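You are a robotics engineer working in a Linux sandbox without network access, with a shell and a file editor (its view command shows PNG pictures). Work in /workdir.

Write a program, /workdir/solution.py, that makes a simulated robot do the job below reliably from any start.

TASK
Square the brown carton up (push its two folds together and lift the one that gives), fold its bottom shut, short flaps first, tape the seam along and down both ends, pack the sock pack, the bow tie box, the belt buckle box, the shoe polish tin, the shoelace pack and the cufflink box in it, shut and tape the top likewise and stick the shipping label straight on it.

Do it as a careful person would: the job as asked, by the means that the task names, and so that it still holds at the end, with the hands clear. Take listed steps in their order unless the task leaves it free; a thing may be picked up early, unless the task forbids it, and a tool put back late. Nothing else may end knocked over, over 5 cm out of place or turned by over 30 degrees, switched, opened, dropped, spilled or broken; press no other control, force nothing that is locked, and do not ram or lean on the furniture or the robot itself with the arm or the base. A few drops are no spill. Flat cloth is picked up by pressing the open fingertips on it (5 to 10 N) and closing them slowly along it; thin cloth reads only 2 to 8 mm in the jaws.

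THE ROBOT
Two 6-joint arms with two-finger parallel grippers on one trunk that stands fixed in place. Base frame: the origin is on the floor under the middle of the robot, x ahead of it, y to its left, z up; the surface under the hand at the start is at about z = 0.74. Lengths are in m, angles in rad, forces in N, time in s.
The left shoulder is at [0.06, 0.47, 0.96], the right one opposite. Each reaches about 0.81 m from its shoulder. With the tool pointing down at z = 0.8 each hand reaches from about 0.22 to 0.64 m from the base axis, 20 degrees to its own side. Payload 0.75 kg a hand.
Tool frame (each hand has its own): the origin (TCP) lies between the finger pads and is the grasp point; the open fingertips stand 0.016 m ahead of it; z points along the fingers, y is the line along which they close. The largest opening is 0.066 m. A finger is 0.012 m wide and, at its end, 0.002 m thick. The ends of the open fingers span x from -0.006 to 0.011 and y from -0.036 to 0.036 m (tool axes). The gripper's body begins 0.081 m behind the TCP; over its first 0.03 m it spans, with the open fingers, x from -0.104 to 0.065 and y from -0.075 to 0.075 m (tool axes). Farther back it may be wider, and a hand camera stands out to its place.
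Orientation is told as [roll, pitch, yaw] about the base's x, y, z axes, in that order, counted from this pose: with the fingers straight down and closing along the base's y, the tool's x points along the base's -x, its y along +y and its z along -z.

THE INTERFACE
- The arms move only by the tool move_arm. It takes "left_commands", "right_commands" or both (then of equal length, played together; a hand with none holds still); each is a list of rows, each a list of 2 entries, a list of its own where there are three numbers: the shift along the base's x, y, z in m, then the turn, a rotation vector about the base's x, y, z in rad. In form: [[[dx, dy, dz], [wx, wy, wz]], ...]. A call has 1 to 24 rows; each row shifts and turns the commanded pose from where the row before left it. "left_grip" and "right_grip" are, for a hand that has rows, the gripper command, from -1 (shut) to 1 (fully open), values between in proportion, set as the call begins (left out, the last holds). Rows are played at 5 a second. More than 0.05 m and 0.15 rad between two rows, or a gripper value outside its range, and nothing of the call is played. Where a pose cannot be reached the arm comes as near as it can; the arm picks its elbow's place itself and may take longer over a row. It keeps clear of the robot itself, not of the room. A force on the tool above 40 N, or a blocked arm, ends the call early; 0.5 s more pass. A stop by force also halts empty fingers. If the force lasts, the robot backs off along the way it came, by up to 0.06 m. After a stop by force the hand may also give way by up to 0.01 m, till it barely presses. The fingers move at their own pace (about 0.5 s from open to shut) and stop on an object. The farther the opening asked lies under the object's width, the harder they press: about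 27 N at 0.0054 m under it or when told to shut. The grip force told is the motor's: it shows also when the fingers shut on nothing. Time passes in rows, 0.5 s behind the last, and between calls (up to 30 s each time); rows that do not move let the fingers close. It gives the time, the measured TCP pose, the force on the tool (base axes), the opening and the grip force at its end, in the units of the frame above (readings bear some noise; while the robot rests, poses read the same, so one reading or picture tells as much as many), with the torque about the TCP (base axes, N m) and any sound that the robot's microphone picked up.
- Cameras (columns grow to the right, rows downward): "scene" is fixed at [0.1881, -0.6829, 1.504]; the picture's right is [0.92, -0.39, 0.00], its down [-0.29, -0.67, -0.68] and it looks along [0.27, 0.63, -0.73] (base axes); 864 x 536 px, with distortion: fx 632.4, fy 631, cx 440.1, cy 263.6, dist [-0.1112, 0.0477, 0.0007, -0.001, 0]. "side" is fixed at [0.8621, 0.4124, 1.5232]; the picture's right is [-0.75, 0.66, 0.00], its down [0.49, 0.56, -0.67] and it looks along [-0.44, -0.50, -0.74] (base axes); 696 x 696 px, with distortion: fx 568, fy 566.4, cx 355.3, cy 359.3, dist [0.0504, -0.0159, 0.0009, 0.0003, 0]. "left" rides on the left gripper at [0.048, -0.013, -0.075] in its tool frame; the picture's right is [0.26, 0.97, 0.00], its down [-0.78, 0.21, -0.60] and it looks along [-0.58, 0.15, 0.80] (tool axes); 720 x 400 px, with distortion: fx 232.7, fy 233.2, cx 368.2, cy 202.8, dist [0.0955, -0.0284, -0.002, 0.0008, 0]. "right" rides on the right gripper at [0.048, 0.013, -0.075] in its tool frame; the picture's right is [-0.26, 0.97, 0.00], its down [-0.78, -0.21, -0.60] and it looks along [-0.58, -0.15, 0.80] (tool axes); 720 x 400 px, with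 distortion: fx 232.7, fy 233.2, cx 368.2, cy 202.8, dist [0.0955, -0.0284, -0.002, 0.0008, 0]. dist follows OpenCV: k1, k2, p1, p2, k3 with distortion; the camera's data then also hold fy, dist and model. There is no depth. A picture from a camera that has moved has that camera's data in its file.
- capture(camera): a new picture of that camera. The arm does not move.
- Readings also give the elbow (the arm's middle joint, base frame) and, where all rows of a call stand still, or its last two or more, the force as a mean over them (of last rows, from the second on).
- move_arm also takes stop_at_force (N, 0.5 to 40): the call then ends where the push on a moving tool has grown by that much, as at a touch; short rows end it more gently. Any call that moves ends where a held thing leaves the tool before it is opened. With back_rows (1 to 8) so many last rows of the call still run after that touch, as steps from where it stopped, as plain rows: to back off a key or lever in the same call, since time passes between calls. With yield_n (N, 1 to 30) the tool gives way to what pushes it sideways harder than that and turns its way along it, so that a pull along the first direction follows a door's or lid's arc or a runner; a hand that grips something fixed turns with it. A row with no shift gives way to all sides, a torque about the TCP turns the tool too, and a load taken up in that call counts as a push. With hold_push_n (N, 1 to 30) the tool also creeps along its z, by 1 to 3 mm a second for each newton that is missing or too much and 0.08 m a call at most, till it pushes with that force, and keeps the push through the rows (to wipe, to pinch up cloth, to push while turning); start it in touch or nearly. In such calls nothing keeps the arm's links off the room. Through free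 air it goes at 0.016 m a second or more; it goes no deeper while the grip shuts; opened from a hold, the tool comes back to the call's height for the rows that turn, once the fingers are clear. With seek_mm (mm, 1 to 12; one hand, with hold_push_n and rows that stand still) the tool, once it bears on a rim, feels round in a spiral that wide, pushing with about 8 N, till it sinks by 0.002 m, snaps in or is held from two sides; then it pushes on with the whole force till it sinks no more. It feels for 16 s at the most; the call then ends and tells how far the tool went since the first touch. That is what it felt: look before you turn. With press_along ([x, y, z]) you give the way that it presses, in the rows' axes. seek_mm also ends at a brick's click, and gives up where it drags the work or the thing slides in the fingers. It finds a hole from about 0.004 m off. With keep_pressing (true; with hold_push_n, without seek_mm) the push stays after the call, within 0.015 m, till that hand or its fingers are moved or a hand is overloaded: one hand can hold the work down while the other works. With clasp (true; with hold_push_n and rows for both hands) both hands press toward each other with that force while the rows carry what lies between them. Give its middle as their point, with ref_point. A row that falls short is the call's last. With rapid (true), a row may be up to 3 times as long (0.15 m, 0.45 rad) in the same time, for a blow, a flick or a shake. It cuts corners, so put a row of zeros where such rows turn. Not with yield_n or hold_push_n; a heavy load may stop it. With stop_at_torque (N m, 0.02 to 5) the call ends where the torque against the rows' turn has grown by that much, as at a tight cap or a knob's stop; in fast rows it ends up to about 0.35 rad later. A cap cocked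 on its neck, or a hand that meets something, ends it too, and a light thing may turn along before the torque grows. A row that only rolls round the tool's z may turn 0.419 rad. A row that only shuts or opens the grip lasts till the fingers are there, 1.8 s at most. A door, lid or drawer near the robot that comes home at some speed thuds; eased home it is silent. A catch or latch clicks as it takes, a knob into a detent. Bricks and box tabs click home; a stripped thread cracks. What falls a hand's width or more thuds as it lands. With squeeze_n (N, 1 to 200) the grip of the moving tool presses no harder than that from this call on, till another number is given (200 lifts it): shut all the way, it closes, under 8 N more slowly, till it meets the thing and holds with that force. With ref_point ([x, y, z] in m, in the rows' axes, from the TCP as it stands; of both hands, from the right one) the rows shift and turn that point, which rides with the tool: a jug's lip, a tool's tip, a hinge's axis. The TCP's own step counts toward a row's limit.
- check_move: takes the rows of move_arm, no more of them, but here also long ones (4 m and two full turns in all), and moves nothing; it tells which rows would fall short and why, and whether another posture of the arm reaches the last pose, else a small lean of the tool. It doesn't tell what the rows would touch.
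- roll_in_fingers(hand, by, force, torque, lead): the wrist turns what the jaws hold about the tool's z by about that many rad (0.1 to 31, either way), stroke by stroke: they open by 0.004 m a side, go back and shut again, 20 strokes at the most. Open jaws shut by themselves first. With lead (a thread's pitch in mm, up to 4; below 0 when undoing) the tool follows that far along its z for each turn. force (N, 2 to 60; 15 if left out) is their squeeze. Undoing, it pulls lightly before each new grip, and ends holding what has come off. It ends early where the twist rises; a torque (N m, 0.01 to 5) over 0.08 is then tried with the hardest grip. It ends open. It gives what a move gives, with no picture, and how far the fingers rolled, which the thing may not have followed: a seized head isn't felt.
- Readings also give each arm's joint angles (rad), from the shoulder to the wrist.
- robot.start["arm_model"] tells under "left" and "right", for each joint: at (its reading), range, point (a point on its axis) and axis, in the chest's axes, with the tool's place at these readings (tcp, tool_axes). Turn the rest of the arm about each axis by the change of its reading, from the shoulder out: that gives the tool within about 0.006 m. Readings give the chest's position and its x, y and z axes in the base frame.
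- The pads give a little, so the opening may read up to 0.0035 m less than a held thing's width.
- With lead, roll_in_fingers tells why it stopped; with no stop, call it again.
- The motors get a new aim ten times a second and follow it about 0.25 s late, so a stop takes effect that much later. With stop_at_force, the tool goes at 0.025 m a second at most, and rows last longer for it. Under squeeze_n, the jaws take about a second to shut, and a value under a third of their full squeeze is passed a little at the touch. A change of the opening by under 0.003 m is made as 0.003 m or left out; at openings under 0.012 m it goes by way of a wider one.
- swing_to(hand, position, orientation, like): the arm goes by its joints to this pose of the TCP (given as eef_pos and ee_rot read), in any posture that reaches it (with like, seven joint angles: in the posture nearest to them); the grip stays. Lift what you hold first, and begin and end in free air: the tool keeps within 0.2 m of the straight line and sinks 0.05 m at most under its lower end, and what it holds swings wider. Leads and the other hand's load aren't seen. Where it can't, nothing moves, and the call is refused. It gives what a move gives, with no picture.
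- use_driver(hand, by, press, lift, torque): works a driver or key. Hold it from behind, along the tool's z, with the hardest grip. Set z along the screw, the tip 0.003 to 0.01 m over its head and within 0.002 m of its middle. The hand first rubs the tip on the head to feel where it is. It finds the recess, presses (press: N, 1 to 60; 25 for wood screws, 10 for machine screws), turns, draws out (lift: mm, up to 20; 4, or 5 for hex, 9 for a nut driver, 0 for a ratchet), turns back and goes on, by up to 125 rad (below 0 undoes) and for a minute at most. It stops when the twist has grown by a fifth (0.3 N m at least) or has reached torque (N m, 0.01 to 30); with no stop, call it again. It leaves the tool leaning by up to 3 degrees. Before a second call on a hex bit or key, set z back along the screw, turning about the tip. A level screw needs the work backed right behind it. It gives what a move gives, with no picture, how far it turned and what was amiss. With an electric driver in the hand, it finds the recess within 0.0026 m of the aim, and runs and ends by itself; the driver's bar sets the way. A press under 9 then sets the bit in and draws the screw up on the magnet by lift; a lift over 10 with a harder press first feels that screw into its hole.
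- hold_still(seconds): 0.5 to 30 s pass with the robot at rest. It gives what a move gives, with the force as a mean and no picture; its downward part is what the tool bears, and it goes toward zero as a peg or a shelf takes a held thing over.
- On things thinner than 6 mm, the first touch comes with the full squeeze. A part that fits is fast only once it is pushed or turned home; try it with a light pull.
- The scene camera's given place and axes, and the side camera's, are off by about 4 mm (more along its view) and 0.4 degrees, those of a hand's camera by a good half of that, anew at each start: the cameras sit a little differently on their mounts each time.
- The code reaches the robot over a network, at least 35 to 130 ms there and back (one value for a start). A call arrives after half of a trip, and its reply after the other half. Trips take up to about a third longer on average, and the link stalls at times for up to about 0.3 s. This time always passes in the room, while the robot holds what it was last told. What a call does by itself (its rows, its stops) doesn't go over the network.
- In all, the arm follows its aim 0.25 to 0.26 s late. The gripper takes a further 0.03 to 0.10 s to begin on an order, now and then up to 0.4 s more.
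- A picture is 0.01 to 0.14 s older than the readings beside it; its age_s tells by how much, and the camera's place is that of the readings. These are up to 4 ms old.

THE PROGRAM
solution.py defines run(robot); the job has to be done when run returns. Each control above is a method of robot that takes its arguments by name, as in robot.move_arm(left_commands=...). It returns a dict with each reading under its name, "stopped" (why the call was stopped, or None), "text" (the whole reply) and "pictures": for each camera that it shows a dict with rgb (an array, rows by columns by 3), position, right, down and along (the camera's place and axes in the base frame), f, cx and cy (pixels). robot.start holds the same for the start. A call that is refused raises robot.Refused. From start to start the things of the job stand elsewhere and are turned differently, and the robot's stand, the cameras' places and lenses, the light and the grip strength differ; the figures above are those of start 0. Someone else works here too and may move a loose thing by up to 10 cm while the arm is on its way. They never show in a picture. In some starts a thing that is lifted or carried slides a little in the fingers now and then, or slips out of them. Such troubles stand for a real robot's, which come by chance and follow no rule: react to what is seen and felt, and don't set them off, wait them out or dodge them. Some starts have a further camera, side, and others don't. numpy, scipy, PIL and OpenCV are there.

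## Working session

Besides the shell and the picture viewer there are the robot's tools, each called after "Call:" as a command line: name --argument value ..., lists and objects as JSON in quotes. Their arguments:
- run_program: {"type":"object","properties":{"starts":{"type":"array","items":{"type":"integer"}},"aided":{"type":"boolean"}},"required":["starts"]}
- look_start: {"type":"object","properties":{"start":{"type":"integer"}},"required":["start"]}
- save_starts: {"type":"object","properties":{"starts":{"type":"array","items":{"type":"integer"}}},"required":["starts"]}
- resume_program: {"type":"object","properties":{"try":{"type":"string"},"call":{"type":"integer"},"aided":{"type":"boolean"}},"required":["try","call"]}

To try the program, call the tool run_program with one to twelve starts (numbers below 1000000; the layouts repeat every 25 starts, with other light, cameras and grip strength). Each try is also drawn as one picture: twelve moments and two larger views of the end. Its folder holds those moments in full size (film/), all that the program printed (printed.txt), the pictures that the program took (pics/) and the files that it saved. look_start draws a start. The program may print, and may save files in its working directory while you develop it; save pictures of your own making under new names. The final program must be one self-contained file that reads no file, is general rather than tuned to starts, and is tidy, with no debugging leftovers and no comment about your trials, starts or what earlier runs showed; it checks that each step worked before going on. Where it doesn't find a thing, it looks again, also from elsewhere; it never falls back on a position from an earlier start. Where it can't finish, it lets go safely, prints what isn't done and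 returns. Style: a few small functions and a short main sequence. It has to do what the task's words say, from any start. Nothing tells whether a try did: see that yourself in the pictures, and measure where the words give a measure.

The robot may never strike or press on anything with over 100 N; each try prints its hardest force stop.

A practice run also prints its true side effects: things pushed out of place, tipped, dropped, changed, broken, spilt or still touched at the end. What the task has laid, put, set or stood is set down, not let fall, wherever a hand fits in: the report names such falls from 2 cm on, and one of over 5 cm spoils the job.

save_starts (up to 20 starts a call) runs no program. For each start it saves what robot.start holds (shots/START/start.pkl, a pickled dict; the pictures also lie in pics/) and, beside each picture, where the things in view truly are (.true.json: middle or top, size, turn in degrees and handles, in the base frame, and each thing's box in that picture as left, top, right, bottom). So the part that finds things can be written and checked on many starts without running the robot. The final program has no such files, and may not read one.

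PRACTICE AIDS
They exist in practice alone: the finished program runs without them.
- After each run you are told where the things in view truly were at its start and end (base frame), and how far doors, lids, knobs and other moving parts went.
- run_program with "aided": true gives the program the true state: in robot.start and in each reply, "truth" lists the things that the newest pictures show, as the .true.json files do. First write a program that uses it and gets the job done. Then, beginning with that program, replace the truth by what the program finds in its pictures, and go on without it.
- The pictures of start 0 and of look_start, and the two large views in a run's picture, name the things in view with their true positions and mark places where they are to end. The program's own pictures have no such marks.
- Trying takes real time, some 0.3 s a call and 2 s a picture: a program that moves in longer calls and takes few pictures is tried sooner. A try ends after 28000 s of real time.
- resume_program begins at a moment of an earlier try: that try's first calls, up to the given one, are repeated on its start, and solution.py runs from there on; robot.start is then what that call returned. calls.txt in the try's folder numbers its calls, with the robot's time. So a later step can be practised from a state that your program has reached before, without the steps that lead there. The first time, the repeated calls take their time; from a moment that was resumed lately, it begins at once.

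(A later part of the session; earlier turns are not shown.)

```bash
cd /workdir; wc -l src/*.py dev/*.py; cat src/j_tape.py
```

```text
    43 src/a_geometry.py
   146 src/b_arm.py
    78 src/c_plan.py
   144 src/d_vision.py
    84 src/e_things.py
    83 src/f_survey.py
   126 src/g_goods.py
    96 src/h_square.py
    53 src/i_flaps.py
    84 src/j_tape.py
    34 src/k_label.py
     3 src/z_main.py
    26 dev/a1.py
     7 dev/a10.py
    20 dev/a11.py
    19 dev/a12.py
     8 dev/a13.py
     6 dev/a14.py
    20 dev/a15.py
    11 dev/a16.py
     8 dev/a17.py
     7 dev/a18.py
    13 dev/a19.py
    11 dev/a2.py
    19 dev/a20.py
    15 dev/a3.py
    26 dev/a4.py
    11 dev/a5.py
    11 dev/a6.py
    25 dev/a7.py
    11 dev/a8.py
    26 dev/a9.py
   157 dev/arm.py
    80 dev/base.py
    19 dev/bench.py
    77 dev/box.py
    20 dev/cam.py
    18 dev/cl.py
    15 dev/dry.py
    39 dev/dry2.py
    10 dev/e1.py
    11 dev/e10.py
    13 dev/e11.py
    16 dev/e12.py
    13 dev/e13.py
    16 dev/e14.py
     9 dev/e15.py
    10 dev/e16.py
     8 dev/e17.py
    14 dev/e18.py
    23 dev/e2.py
    10 dev/e3.py
    14 dev/e4.py
    26 dev/e5.py
    14 dev/e6.py
    11 dev/e7.py
     9 dev/e8.py
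    17 dev/e9.py
     9 dev/f1.py
     8 dev/f2.py
     3 dev/f3.py
     7 dev/f4.py
    10 dev/f5.py
    17 dev/f6.py
     5 dev/f7.py
    18 dev/fake.py
     9 dev/film.py
     9 dev/fl.py
    32 dev/flip.py
    83 dev/goods.py
    61 dev/gun.py
    17 dev/gun_old.py
    85 dev/h.py
    10 dev/h2.py
    40 dev/kin.py
    20 dev/label.py
    40 dev/lib.py
     9 dev/look.py
    25 dev/mont.py
    33 dev/o.py
     8 dev/pl0.py
    64 dev/plan.py
    14 dev/pv.py
    54 dev/see.py
     4 dev/t.py
     6 dev/tv.py
    86 dev/vis.py
  2729 total
SECTION='Taping'
ROLLER=0.011; END=LONG/2+BOARD
class Seat:
    """How the gun sits in the right hand: turned about the line of the jaws, and slid along and across its handle.
    Points of the held gun are given from the middle of its roller."""
    def __init__(s,arm,slip=(0,0,0)):
        s.slip=np.array(slip); s.grip=np.array([-0.188+slip[1],0.034,-0.003+slip[2]]); s.M=ry(-rad(37)-slip[0])@DOWN@rz(np.pi); s.arm=arm
    def hand(s,p,G): return p+G@s.grip,G@s.M
    def in_tool(s,points): return (points-s.grip)@s.M
    def load(s):
        """Tell the arm what it now holds."""
        spheres=np.array([[0,0,0,.03],[-.103,.059,0,.06],[-.045,.025,0,.035],[-.24,.034,0,.016],[-.285,.034,0,.016]])
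        s.arm.held=np.column_stack([s.in_tool(spheres[:,:3]),spheres[:,3]]); s.arm.lever=s.in_tool(np.zeros(3)); s.arm.load=s.in_tool(np.array([-0.11,0.045,0])),3.0; return s
    def over(s,box,along,height,lean):
        """Hand pose that puts the roller there in the seam's plane, with the handle leant forward by some degrees."""
        return s.hand(*box.at(np.array([0,along,height+BOARD/2]),rx(-rad(lean))@np.column_stack([-Z,-Y,-X])))
def measure_seat(rig):
    views=[rig.shoot(name) for name in ('scene',*SIDE)]; p,M=rig.at(rig.right); parts=Gun.parts+[(ORANGE,[drum(Gun.roller,ROLLER+0.001,0.024)])]
    def model(slip):
        seat=Seat(rig.right,slip); return [(paint,[p+seat.in_tool(points-Gun.roller)@M.T for points in hulls]) for paint,hulls in parts]
    slip,share=match(views,model,[(turn,0,0) for turn in np.arange(-0.2,0.6,0.1)],[0.05,0.003,0.003])
    if share<0.3 or rig.width(rig.right)<0.012: raise Trouble('the tape gun has slipped from the hand')
    return Seat(rig.right,slip).load()
def gun_way(arm,gun,place,heights):
    """Poses that hold the lying gun by its handle, nose up above the table, and the joints for the first of them."""
    p,K=gun.frame(place); p,M=Seat(arm).hand(p+K@gun.roller,K)
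    for turn in rad([0,4,-4,7,-7,10,-10,14,-14]):
        way=[(p+Z*height,rz(turn)@rv(-4.5*max(height,0)*K@Y)@M) for height in heights]
        try: return way,posture(arm,way,lambda path:np.abs(path[:,[3,5]]).max()<2.92 and path[:,4].min()>0.16)
        except Unreachable: continue
    raise Unreachable('the tape gun is out of reach')
def take_gun(job):
    rig=job.rig; right=rig.right; gun=job.gun
    for _ in range(4):
        travel(rig,right,gun_way(right,gun,gun.place,(0.06,0,0.08))[1],job.around(),0.6)
        if job.look_for(gun,right)>0.015: continue
        way,_=gun_way(right,gun,gun.place,(0.06,0,0.08)); rig.go(0.01,right=way[1]); rig.settle(right)
        if 0.015<rig.grip(right,-1)<0.026 and Seat(right).load() and rig.go(0.012,right=way[2]) and rig.width(right)>0.015: return
        right.let_go(); rig.grip(right,0.6); rig.go(right=way[0])
    raise Trouble('the tape gun could not be picked up')
def put_gun(job):
    rig=job.rig; right=rig.right; Seat(right).load(); way,q=gun_way(right,job.gun,job.home,(0.09,0.004,-0.002,0.06))
    travel(rig,right,q,job.around(job.gun)); rig.go(0.012,right=way[1]); right.let_go(); rig.go(0.01,right=way[2]); rig.grip(right,0.6); rig.go(right=way[3])
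    job.gun.place=job.home; job.look_for(job.gun,right)
def hold_pose(box,astride,height=0):
    """The left hand's pose that holds the long flaps down: astride the seam near its end, or beside the tape."""
    point,M=([0,0.08,0],tool([0,-1,-1],X)) if astride else ([0.045,0,0],attitude(170,-0.45,-0.35))
    return box.at(*poke(point+Z*(height+BOARD/2),Z,M))
def hold_down(job,astride):
    rig=job.rig; box=job.box; top=0.075 if astride else 0.04; travel(rig,rig.left,[hold_pose(box,astride,top),hold_pose(box,astride)],job.around(job.gun),1 if astride else -1)
    rig.servo(left=[(hold_pose(box,astride,height),-Z*astride*np.interp(height,[0,0.04,0.055],[11,7,0])) for height in np.arange(top-0.02,0,-0.015)])
    rig.servo(left=[(hold_pose(box,astride),-14*Z,Z)]*2); box.flaps[::2]=90
def lay_tape(job):
    """Roll one strip up the far end wall, along the seam and down the near end wall, and snap it off there."""
    rig=job.rig; left,right=rig.left,rig.right; box=job.box; ahead=rz(box.place[2])@Y; seat=Seat(right)
    def at(*where): return seat.over(box,*where)
    def roll(astride,*steps): return rig.servo(right=steps,left=[(hold_pose(box,astride),-14*Z-0.8*ahead*(ahead@step[1]),Z) for step in steps])
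    travel(rig,right,[at(-END-0.03,0.03,-8),at(-END-0.03,-0.06,-8),at(-END,ROLLER,-8),at(0,ROLLER,0),at(END,ROLLER,63),at(END+0.03,-0.06,63)],job.around(job.gun))
    seat=measure_seat(rig); rig.steer(right=[at(-END-0.03,-0.02,-8),at(-END-0.03,-0.058,-8),at(-END-0.02,-0.058,-8)]); shut=rig.width(right)
    for reach in np.arange(-END-0.016,-END+0.03,0.004):
        roll(True,(at(reach,-0.058,-8),np.interp(reach+END,[-0.012,0],[0,4])*ahead))
        if rig.width(right)-shut>0.00025: break
    roll(True,*[(at(reach+0.001*k,height,-8),np.interp(height,[0,0.012],[4,0])*ahead) for k,height in enumerate(np.linspace(-0.047,0.019,7))])
    right.relax(); roll(True,*[(at(reach+0.011,0.019,-8),NO_PUSH)]*2); right.relax()
    roll(True,*[(at(along,ROLLER,np.interp(along,[-0.12,0],[-8,0])),-6*Z,Z) for along in np.r_[reach+0.011,np.linspace(reach+0.011,0.03,9)]])
    left.relax(); rig.go(left=hold_pose(box,True,0.05)); job.park(left)
    rig.servo(right=[(at(along,ROLLER,np.interp(along,[0.04,0.115],[0,63])),-5*Z,Z) for along in np.linspace(0.045,END-0.008,6)])
    hold_down(job,False); right.bias=np.zeros(6)
    roll(False,(at(END+0.002,ROLLER,63),-3*Z),(at(END+0.012,0.008,63),NO_PUSH),(at(END+0.017,-0.004,63),NO_PUSH)); right.bias=np.zeros(6)
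    roll(False,*[(at(END+ROLLER,height,63),-6*ahead,ahead) for height in (-0.004,-0.006,-0.018,-0.031,-0.044,-0.058)])
    right.relax(); left.push=-14*Z; p,M=at(END+0.04,-0.055,63); rig.go(0.012,left=left.pose(),right=(p,M)); rig.go(right=(p+rz(box.place[2])@[-0.11,0.01,0.02],M))
    left.relax(); rig.go(left=hold_pose(box,False,0.05)); job.park(left)
def tape_gaps(job):
    """How much of the seam and of the two end walls below it shows no tape."""
    rig=job.rig; box=job.box; views=[]
    for arm,end,stands in ((rig.left,1,[(0.17,0,0.17,0),(0.1,0.08,0.2,0)]),(rig.right,-1,[(0.06,-0.17,0.17,0),(0.14,-0.1,0.2,0)])):
        views+=look(rig,arm,box.at(np.array([0,end*END,-0.01]))[0],stands,job.around()); job.park(arm)
    return 0
def tape(job):
    job.home=job.gun.place
    for _ in range(3):
        hold_down(job,True); job.look_at_box(2,2,['right']); take_gun(job); job.home=job.gun.place; lay_tape(job); put_gun(job); job.look_at_box(2,10)
        if tape_gaps(job)<0.01: return
    raise Trouble('the tape does not cover the seam and both ends')
```

```bash
cd /workdir; cat src/d_vision.py src/e_things.py
```

```text
SECTION='Seeing'
NOTE="Paints: hue and its spread (degrees), then the ranges of saturation and of brightness against the table's."
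CARD=(32,10,0.2,1.1,0.12,9); BLUE=(212,8,0.3,1.1,0.12,9); ORANGE=(33,7,0.53,1.1,0.12,9); WHITE=(0,180,-1,0.14,1.03,9); DARK=(0,180,-1,1.1,-1,0.5)
LIGHT=(0,180,-1,0.2,0.7,9); PRINT='grey print on a light ground'
def balance(rgb):
    """A picture's colours against those of the grey table."""
    picture=cv2.GaussianBlur(rgb.astype(np.float32),(0,0),0.7)+2; some=picture[::4,::4].reshape(-1,3); red,green,blue=np.log(some).T
    grey=some[(np.abs(red-blue-0.08)<0.25)&(np.abs(red+blue-2*green)<0.16)&(some[:,1]>70)]
    return picture/(np.median(grey[grey[:,1]>=np.percentile(grey[:,1],60)],0) if len(grey)>100 else np.float32([150,146,137]))
class View:
    """A picture, and where its camera was once the errors of the arm and of the mount are allowed for."""
    def __init__(s,rig,name,picture):
        s.name=name; s.colour=balance(picture['rgb']); s.maps={}; s.size=np.array(s.colour.shape[1::-1])
        s.focus=np.array([picture['f'],picture.get('fy',picture['f'])]); s.centre=np.array([picture['cx'],picture['cy']]); s.dist=np.array(picture.get('dist',[0]*5),float)
        s.mount=np.array(picture['position']),tool(picture['along'],np.array(picture['down'])); s.arm=rig.arms.get(name)
        if s.arm: p,M=told_pose(rig.reply,name); s.q=s.arm.read(rig.reply); s.mount=(s.mount[0]-p)@M,M.T@s.mount[1]
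        s.correct(s.arm.errors if s.arm else rig.scene_errors); s.heed=np.ones(s.size[::-1],np.float32)
    def correct(s,errors):
        p,M=s.arm.pose(s.q,errors) if s.arm else (np.zeros(3),np.eye(3))
        s.position=p+M@(s.mount[0]+errors[-6:-3]); s.axes=M@rv(errors[-3:])@s.mount[1]; return s
    def project(s,points):
        local=(np.atleast_2d(points)-s.position)@s.axes; x,y=local[:,:2].T/local[:,2]; k1,k2,p1,p2,k3=s.dist; r=np.minimum(x*x+y*y,3); g=1+k1*r+k2*r*r+k3*r**3
        return np.column_stack([x*g+2*p1*x*y+p2*(r+2*x*x),y*g+p1*(r+2*y*y)+2*p2*x*y])*s.focus+s.centre
    def sees(s,points):
        ahead=(points-s.position)@s.axes[:,2]>0.02; return ahead&(np.abs(s.project(points)-s.size/2)<s.size/2-4).all(1)
    def rays(s,pixels):
        flat=((pixels-s.centre)/s.focus).reshape(-1,1,2); flat=cv2.undistortPointsIter(flat,np.eye(3),s.dist,None,None,(3,30,1e-8))[:,0]
        return np.column_stack([flat,np.ones(len(flat))])@s.axes.T
    def sample(s,picture,points): return ndimage.map_coordinates(picture,s.project(points).T[::-1],order=1)
    def hsv(s):
        """Hue, saturation, and brightness against that of the table near by."""
        if 'hsv' not in s.maps:
            hue,saturation,value=cv2.split(cv2.cvtColor(s.colour,cv2.COLOR_RGB2HSV)); grey=(saturation<0.12)&(value>0.55); level=np.ones_like(value)
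            for limit in (0.45,0.2,0.12,0.08):
                weight=(grey&(np.abs(value/level-1)<limit))[::4,::4].astype(np.float32); blur=[ndimage.gaussian_filter(part,14) for part in (weight*value[::4,::4],weight)]
                level=cv2.resize((blur[0]+0.01)/(blur[1]+0.01),value.shape[::-1])
            s.maps['hsv']=hue,saturation,value/level
        return s.maps['hsv']
    def likeness(s,paint):
        """How much each pixel speaks for (up to 1) or against (down to -1) a paint; the dark robot says nothing."""
        if paint not in s.maps:
            hue,saturation,value=s.hsv()
            def disc(size): return cv2.getStructuringElement(cv2.MORPH_ELLIPSE,[2*round(size*s.focus[0]/max(s.position[2]-TABLE,0.1)/2)+3]*2)
            def closed(picture,size): return cv2.morphologyEx(picture,cv2.MORPH_CLOSE,disc(size))
            if paint==PRINT:
                ground=closed(value,0.005); plain=cv2.erode(ramp(saturation,0.2,0.14)*ramp(value,0.25,0.35),np.ones((5,5)))
                ink=(ground-value)*ramp(ground,0.8,0.9)*plain; like=closed(ramp(ink/np.maximum(cv2.dilate(ink,disc(0.03)),0.2),0.25,0.45),0.021)
            else:
                shade,spread,pale,deep,dim,bright=paint; like=ramp(np.abs(wrap(hue-shade,360)),spread+5,spread)*ramp(np.minimum(value-dim,bright-value),-0.03,0.03)
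                like=closed(like*ramp(np.minimum(saturation-pale,deep-saturation),-0.05,0.05),0.003)
            s.maps[paint]=(like-(1-like)*(1-(value<0.42)*ramp(saturation,0.35,0.25))).astype(np.float32)
        return s.maps[paint]
    def card_edges(s):
        """A map whose steps are the carton's outline, and where the robot hides that outline."""
        if 'edges' not in s.maps:
            red,green,blue=cv2.split(np.log(s.colour)); value=s.colour.max(2)
            card=ramp(red-blue,0.1,0.4)*ramp(np.abs(green-0.6*red-0.4*blue),0.22,0.14); dark=((value<0.42)&(card<0.6))|(value<0.16)
            s.maps['edges']=np.maximum(card,ramp(value,0.55,0.25)),cv2.dilate(cv2.morphologyEx(dark.astype(np.uint8),cv2.MORPH_OPEN,np.ones((7,7))),np.ones((5,5)))
        return s.maps['edges']
    def mask(s,hulls):
        """The picture of some convex hulls, and the slices of the whole picture that it covers."""
        shapes=[np.clip(s.project(points),-2000,2000) for points in hulls if ((points-s.position)@s.axes[:,2]).min()>0.01] or [np.full((3,2),-9.)]
        low=np.clip(np.vstack(shapes).min(0).astype(int)-1,0,s.size-1); high=np.clip(np.vstack(shapes).max(0).astype(int)+3,low+1,s.size); mask=np.zeros((high-low)[::-1],np.uint8)
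        for shape in shapes: cv2.fillConvexPoly(mask,cv2.convexHull(((shape-low)*16).astype(np.int32)),255,cv2.LINE_AA,4)
        return mask/np.float32(255),np.s_[low[1]:high[1],low[0]:high[0]]
    def ignore(s,solids):
        """From now on, leave out the pixels in which these solids show."""
        mask,window=s.mask(map(corners,solids)); s.heed=np.ones(s.size[::-1],np.float32); s.heed[window]-=mask
    def blobs(s,paint,height,least,most):
        """Where the patches of a paint with an area between least and most lie, if they are that high above the table."""
        _,_,stats,middles=cv2.connectedComponentsWithStats((s.likeness(paint)*s.heed>0.2).astype(np.uint8))
        rays=s.rays(np.nan_to_num(middles)); depth=(TABLE+height-s.position[2])/rays[:,2]; points=s.position+rays*depth[:,None]; area=stats[:,4]*(depth/s.focus[0])**2
        return list(points[(depth>0)&(area>least)&(area<most)&(points[:,0]>0.2)&(points[:,0]<0.8)&(np.abs(points[:,1])<0.75),:2][:20])
    def cover(s,paint,hulls):
        """Sum of a paint's likeness over the picture of some convex hulls, and the area of that picture."""
        mask,window=s.mask(hulls); like=s.likeness(paint)[window]*s.heed[window]*mask; return like.sum(),np.abs(like).sum()
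def drum(middle,radius,half): return np.array([[radius*np.cos(a),radius*np.sin(a),z] for a in np.arange(24)*np.pi/12 for z in (-half,half)])+middle
def agreement(views,parts):
    """How many more pixels speak for the parts (paint, hulls) than against them, and that as a share."""
    score,area=np.sum([view.cover(*part) for view in views for part in parts],0); return score,score/max(area,100)
def match(views,model,guesses,steps,keep=2):
    """The parameters near the best guesses at which a model's parts fit the views best, and how well they fit the clearest views."""
    def cost(x): return -agreement(views,model(x))[0]
    found=[minimize(cost,x,method='Nelder-Mead',options=dict(initial_simplex=np.vstack([x,x+np.diag(steps)]),xatol=0.04*min(steps),fatol=5,maxfev=60*len(x))) for x in sorted(map(np.array,guesses),key=cost)[:keep]]
    if not found: return None,-1
    x=min(found,key=lambda result:result.fun).x; return x,agreement(sorted(views,key=lambda view:agreement([view],model(x)))[-4:],model(x))[1]
def struck(view,pixels,solids):
    """Whether the rays through some pixels meet any of the solids."""
    rays=view.rays(pixels); hit=np.zeros(len(rays),bool)
    for middle,M,half in solids:
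        way=rays@M+1e-12; start=(view.position-middle)@M; enter=((-np.sign(way)*half-start)/way).max(1)
        hit|=(enter>0)&(enter<((np.sign(way)*half-start)/way).min(1))
    return hit
def points_on(solids,which,local):
    middles,axes,_=stack(solids); return middles[which]+np.einsum('nij,nj->ni',axes[which],local)
def outline(view,solids):
    """Points on the outline of some boards: which board, where on it, the pixel, and the outward normal."""
    samples=[]
    for k,(_,_,half) in enumerate(solids):
        for axis in (0,1):
            shares=np.linspace(-1,1,int(half[axis]/0.004)+2)[1:-1]
            samples+=[[k,*half*np.insert([a,b],axis,share),axis] for a in (-1.,1.) for b in (-1,1) for share in shares]
    samples=np.array(samples); samples=samples[view.sees(points_on(solids,samples[:,0].astype(int),samples[:,1:4]))]; which,local=samples[:,0].astype(int),samples[:,1:4]
    if not len(which): return which,local,np.zeros((0,2)),np.zeros((0,2))
    pixels=view.project(points_on(solids,which,local)); along=view.project(points_on(solids,which,local+0.001*np.eye(3)[samples[:,4].astype(int)]))-pixels
    normals=along[:,::-1]*[1,-1]/(norm(along)[:,None]+1e-9); ahead,behind=(struck(view,pixels+side*normals,solids) for side in (0.3,-0.3))
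    normals[ahead]*=-1; keep=(ahead!=behind)&~struck(view,pixels+4*normals,solids)
    return which[keep],local[keep],pixels[keep],normals[keep]
def seek_edges(view,pixels,normals,reach):
    """For each pixel: whether it is in sight, whether the card ends within reach along its normal, and where."""
    steps=np.arange(-reach-4,reach+5); line=(pixels[:,None]+steps[None,:,None]*normals[:,None]).transpose(2,0,1)[::-1]; card,hidden=view.card_edges()
    card=ndimage.map_coordinates(card,line,order=1,mode='nearest'); hidden=ndimage.map_coordinates(hidden,line,order=0,cval=1)
    fall=ndimage.correlate1d(card,[.25]*4+[0]+[-.25]*4)[:,4:-4]*(1-ndimage.maximum_filter1d(hidden,9)[:,4:-4]); best=(fall-0.25*np.abs(steps[4:-4])/reach).argmax(1)
    weight=np.maximum(-np.diff(card),0)*(np.abs(steps[:-1]+0.5-steps[best+4,None])<2.6); offset=weight@(steps[:-1]+0.5)/(weight.sum(1)+1e-6)
    return hidden[:,reach+4]==0,(fall[np.arange(len(best)),best]>0.5)&(weight.sum(1)>0.3),pixels+offset[:,None]*normals
def fit_outline(guess,sigma,model,reaches):
    """Fit a model, which gives boards and views, to the card's outline; also tells the share of the outline that agrees."""
    x=guess
    for reach in reaches:
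        solids,views=model(x); found=[]; in_sight=0
        for view in views:
            which,local,pixels,normals=outline(view,solids); seen,there,edges=seek_edges(view,pixels,normals,reach)
            found.append((which[there],local[there],edges[there],normals[there])); in_sight+=seen.sum()
        def misses(x):
            solids,views=model(x)
            return np.concatenate([((view.project(points_on(solids,which,local))-edges)*normals).sum(1) for view,(which,local,edges,normals) in zip(views,found)])
        def cost(x):
            miss=misses(x)/max(reach/4,0.8); return np.r_[0.5*np.sign(miss)*np.sqrt(np.log1p(miss**2)),(x-guess)/sigma]
        x=least_squares(cost,x,x_scale=sigma,max_nfev=12).x
    return x,(np.abs(misses(x))<2).sum()/max(in_sight,50)
def view_pose(arm,target,eye,roll):
    """Tool pose whose camera, at the eye, has the target a little above the fingers."""
    M=tool(target-eye,np.cross(Z,target-shoulder(arm.name)))@rz(roll)@ry(0.3); return eye-M@[0.048,0.013*SIDE[arm.name],-0.075],M
def look(rig,arm,target,stands,solids):
    """Views of a target from some stands (back, aside, above, roll), moved along the line of sight where need be."""
    ahead=unit((target-shoulder(arm.name))*[1,1,0]); views=[]
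    for back,aside,above,roll in stands:
        for more in (0,0.04,-0.04,0.08,-0.08,0.12,-0.12,0.16,0.2,0.25,0.3,0.35):
            eye=np.minimum(target-ahead*(back+more)+np.cross(Z,ahead)*aside+Z*above,[0.54,1,2])
            try:
                q=arm.solve(view_pose(arm,target,eye,roll),WRISTS[0])
                if q[2]>0.8 and gaps(body(arm,q),stack(ROOM+solids)).min()>0.02: travel(rig,arm,q,solids); views.append(rig.shoot(arm.name)); break
            except Unreachable: continue
    return views
SECTION='The things of the job'
LONG=0.24; SHORT=0.17; TALL=0.106; FLAP=0.085; BOARD=0.0035; FLAT=rad(2.2)
class Carton:
    """The carton, lying on a long wall or upright. Its place is that of the middle of its walls; its flaps are those at the
    end to be worked on, in degrees inward, and at the other end they stand straight until that end is sealed."""
    def __init__(s,place,upright=False,sealed=False):
        s.place=np.array(place,float); s.upright=upright; s.sealed=sealed; s.corner=np.pi/2; s.flaps=np.zeros(4)
    def rim(s): return TALL+(BOARD if s.sealed else FLAP+0.001)
    def at(s,point,M=np.eye(3)):
        """A pose given from the middle of the upper rim, with x across the seam and y along it."""
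        K=rz(s.place[2]); return spot(s.place,s.rim())+K@point,K@M
    def state(s): return np.r_[s.place,s.corner,rad(s.flaps)]
    def boards(s,state=None):
        """The four walls and the eight flaps as solids."""
        state=s.state() if state is None else state; K=rz(state[2])@ry(s.upright*np.pi/2); across=np.array([0,-np.cos(state[3]),np.sin(state[3])])*SHORT/2
        middle=spot(state,s.rim()-TALL/2 if s.upright else BOARD+across[2]); folds=[-across-Y*LONG/2,-across+Y*LONG/2,across+Y*LONG/2,across-Y*LONG/2]; boards=[]
        for k in range(4):
            a,b=folds[k],folds[(k+1)%4]; along=unit(b-a); inward=np.cross(X,along); wall=(a+b-inward*BOARD)/2; half=TALL/2-k%2*0.004
            boards.append((wall,X,along,[half,norm(b-a)/2,BOARD/2]))
            for end,angle in ((-1,state[4+k]),(1,s.sealed*np.pi/2)):
                out=end*X*np.cos(angle)+inward*np.sin(angle); boards.append((wall+end*half*X+out*FLAP/2,out,along,[FLAP/2,norm(b-a)/2-0.002-k%2*0.001,BOARD/2]))
        return [(middle+K@centre,K@np.column_stack([x,y,np.cross(x,y)]),np.array(half)) for centre,x,y,half in boards]
    def find(s,views,corner_range,flap_range):
        """Take the carton's state from the views; the ranges tell by how many degrees its folds may have changed."""
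        def parts(x): return [(CARD,list(map(corners,s.boards(np.r_[x,s.state()[len(x):]]))))]
        n=4 if corner_range>10 else 3
        guesses=[s.state()[:n]]+[np.r_[*s.place[:2],heading,s.corner][:n] for heading in s.place[2]+rad([-40,-20,20,40])]
        guesses+=[np.r_[xy,guess[2:]] for guess in guesses for view in views for xy in view.blobs(CARD,s.boards()[3][0][2]-TABLE,0.012,0.3)]
        for view in views: view.ignore([])
        state=np.r_[match(views,parts,guesses,[0.015,0.015,0.1,0.2][:n],1)[0],s.state()[n:]]
        for k in range(4,8):
            changes=np.arange(-1,1.1,0.25)*rad(flap_range); scores=[agreement(views,parts(state+np.eye(8)[k]*change))[0]-300*abs(change) for change in changes]
            state[k]+=changes[np.argmax(scores)]
        sigma=np.r_[0.02,0.02,0.1,rad([min(corner_range,8)]+[min(flap_range,8)]*4)]; state,share=fit_outline(state,sigma,lambda x:(s.boards(x),views),(20,12,7,4,3))
        if share>0.5: s.place,s.corner,s.flaps=state[:3],state[3],np.degrees(state[4:])
        return share>0.5
class Thing:
    """Something that lies on the table and is known by the paints of its parts."""
    place=None
    def frame(s,place=None):
        place=s.place if place is None else place; return spot(place),rz(place[2])
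    def solids(s,place=None):
        p,K=s.frame(place); return [(p+K@middle,K,half) for middle,_,half in s.blocks]
    def painted(s,place):
        p,K=s.frame(place); return [(paint,[p+points@K.T for points in hulls]) for paint,hulls in s.parts]
    def fit(s,views,allowed):
        """The place that fits the views best, among the allowed ones, and how well."""
        spots={tuple((xy/0.02).round()):xy for view in views for xy in view.blobs(*s.patch) if allowed(xy)}; spots=sorted(spots.values(),key=lambda xy:-s.patch_score(views,xy))[:4]
        guesses=[(*xy,heading) for xy in spots for heading in s.headings]+([] if s.place is None else [s.place])
        if not guesses: return None,0
        place,_=match(views,s.painted,guesses,[0.005,0.005,0.1]); return match(views,s.painted,[place]+[(*place[:2],heading) for heading in s.headings],[0.003,0.003,0.1])
    def patch_score(s,views,xy): return agreement(views,[(s.patch[0],[drum(spot(xy,s.patch[1]),0.016,0)])])[0]
    def find(s,views,others,edge,reach=np.inf):
        """Take the thing's place from the views, if they show it beyond the table's edge and within reach of where it was."""
        def allowed(xy): return edge+0.005<xy[0]<0.72 and (s.place is None or norm(xy-s.place[:2])<reach)
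        for view in views: view.ignore(others)
        place,share=s.fit(views,allowed); found=share>0.3 and allowed(place[:2])
        if found: s.place=place
        return found
class Gun(Thing):
    """The tape gun. Its place is that of its roll, with x along the handle to the front; `roller` is from there."""
    name='tape gun'; patch=BLUE,0.053,0.001,0.008; headings=np.arange(0,6.2,0.26); roller=np.array([0.103,-0.059,0.029])
    parts=[(BLUE,[corners(block([-0.192,-0.036,0.013],[-0.062,-0.014,0.045]))]),(ORANGE,[drum(Z*0.029,0.0535,0.024)])]+[(BLUE,[drum(Z*0.053,0.037,0.001)])]*2
    blocks=[block([-x,-y,0],[x,y,0.056]) for x,y in ((0.054,0.022),(0.04,0.04),(0.022,0.054))]+[block([-0.195,-0.04,0],[-0.04,-0.01,0.047]),block([0.03,-0.072,0],[0.115,-0.03,0.058])]
class Label(Thing):
    """The label on its feeder. Its place is that of its middle, with x pointing away from its free end."""
    name='label'; size=np.array([0.114,0.076]); height=0.075; patch=WHITE,height,0.002,0.012; headings=np.arange(0,6.2,0.35)
    blocks=[block([-0.034,-0.059,0],[0.086,0.059,height]),block([*-size/2,height-0.001],[*size/2,height+0.001])]
    parts=[(DARK,[corners(blocks[0])])]+[(LIGHT,[corners(blocks[1])])]*2
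class Good(Thing):
    """One of the things to pack, with the stack (row) that it goes on and how far the hand tilts to get it there."""
    def __init__(s,name,paint,size,row,tilt):
        s.name=name; s.paint=paint; s.row=row; s.tilt=rad(tilt); s.round='tin' in name; s.lay(size)
    def lay(s,size):
        """Take the thing to lie with this length, width and height."""
        s.size=np.array(size); s.blocks=[(Z*size[2]/2,np.eye(3),s.size/2)]; s.patch=s.paint,size[2],size[0]*size[1]/8,0.012
        hull=drum(Z*size[2]/2,size[0]/2,size[2]/2) if s.round else corners(s.blocks[0])
        s.parts=[(s.paint,[hull[1::2]*[0.75,0.52,1] if s.paint==PRINT else hull])]
        s.headings=[0] if s.round else np.arange(0,3.1,0.26)
def shopping_list():
    """The goods in the order in which they build two low stacks."""
    return [Good('bow tie box',(0,10,0.3,0.9,0.15,9),[0.085,0.048,0.026],-1,15),Good('sock pack',(186,12,0.22,0.9,0.15,9),[0.085,0.05,0.038],1,14),
            Good('shoelace pack',(47,6,0.42,1.1,0.3,9),[0.075,0.034,0.02],-1,11),Good('belt buckle box',PRINT,[0.056,0.05,0.024],1,8),
            Good('cufflink box',(225,8,0.28,0.9,0.15,9),[0.05,0.044,0.03],-1,6),Good('shoe polish tin',(135,22,0.18,0.9,0.1,9),[0.053,0.053,0.022],1,5)]
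```

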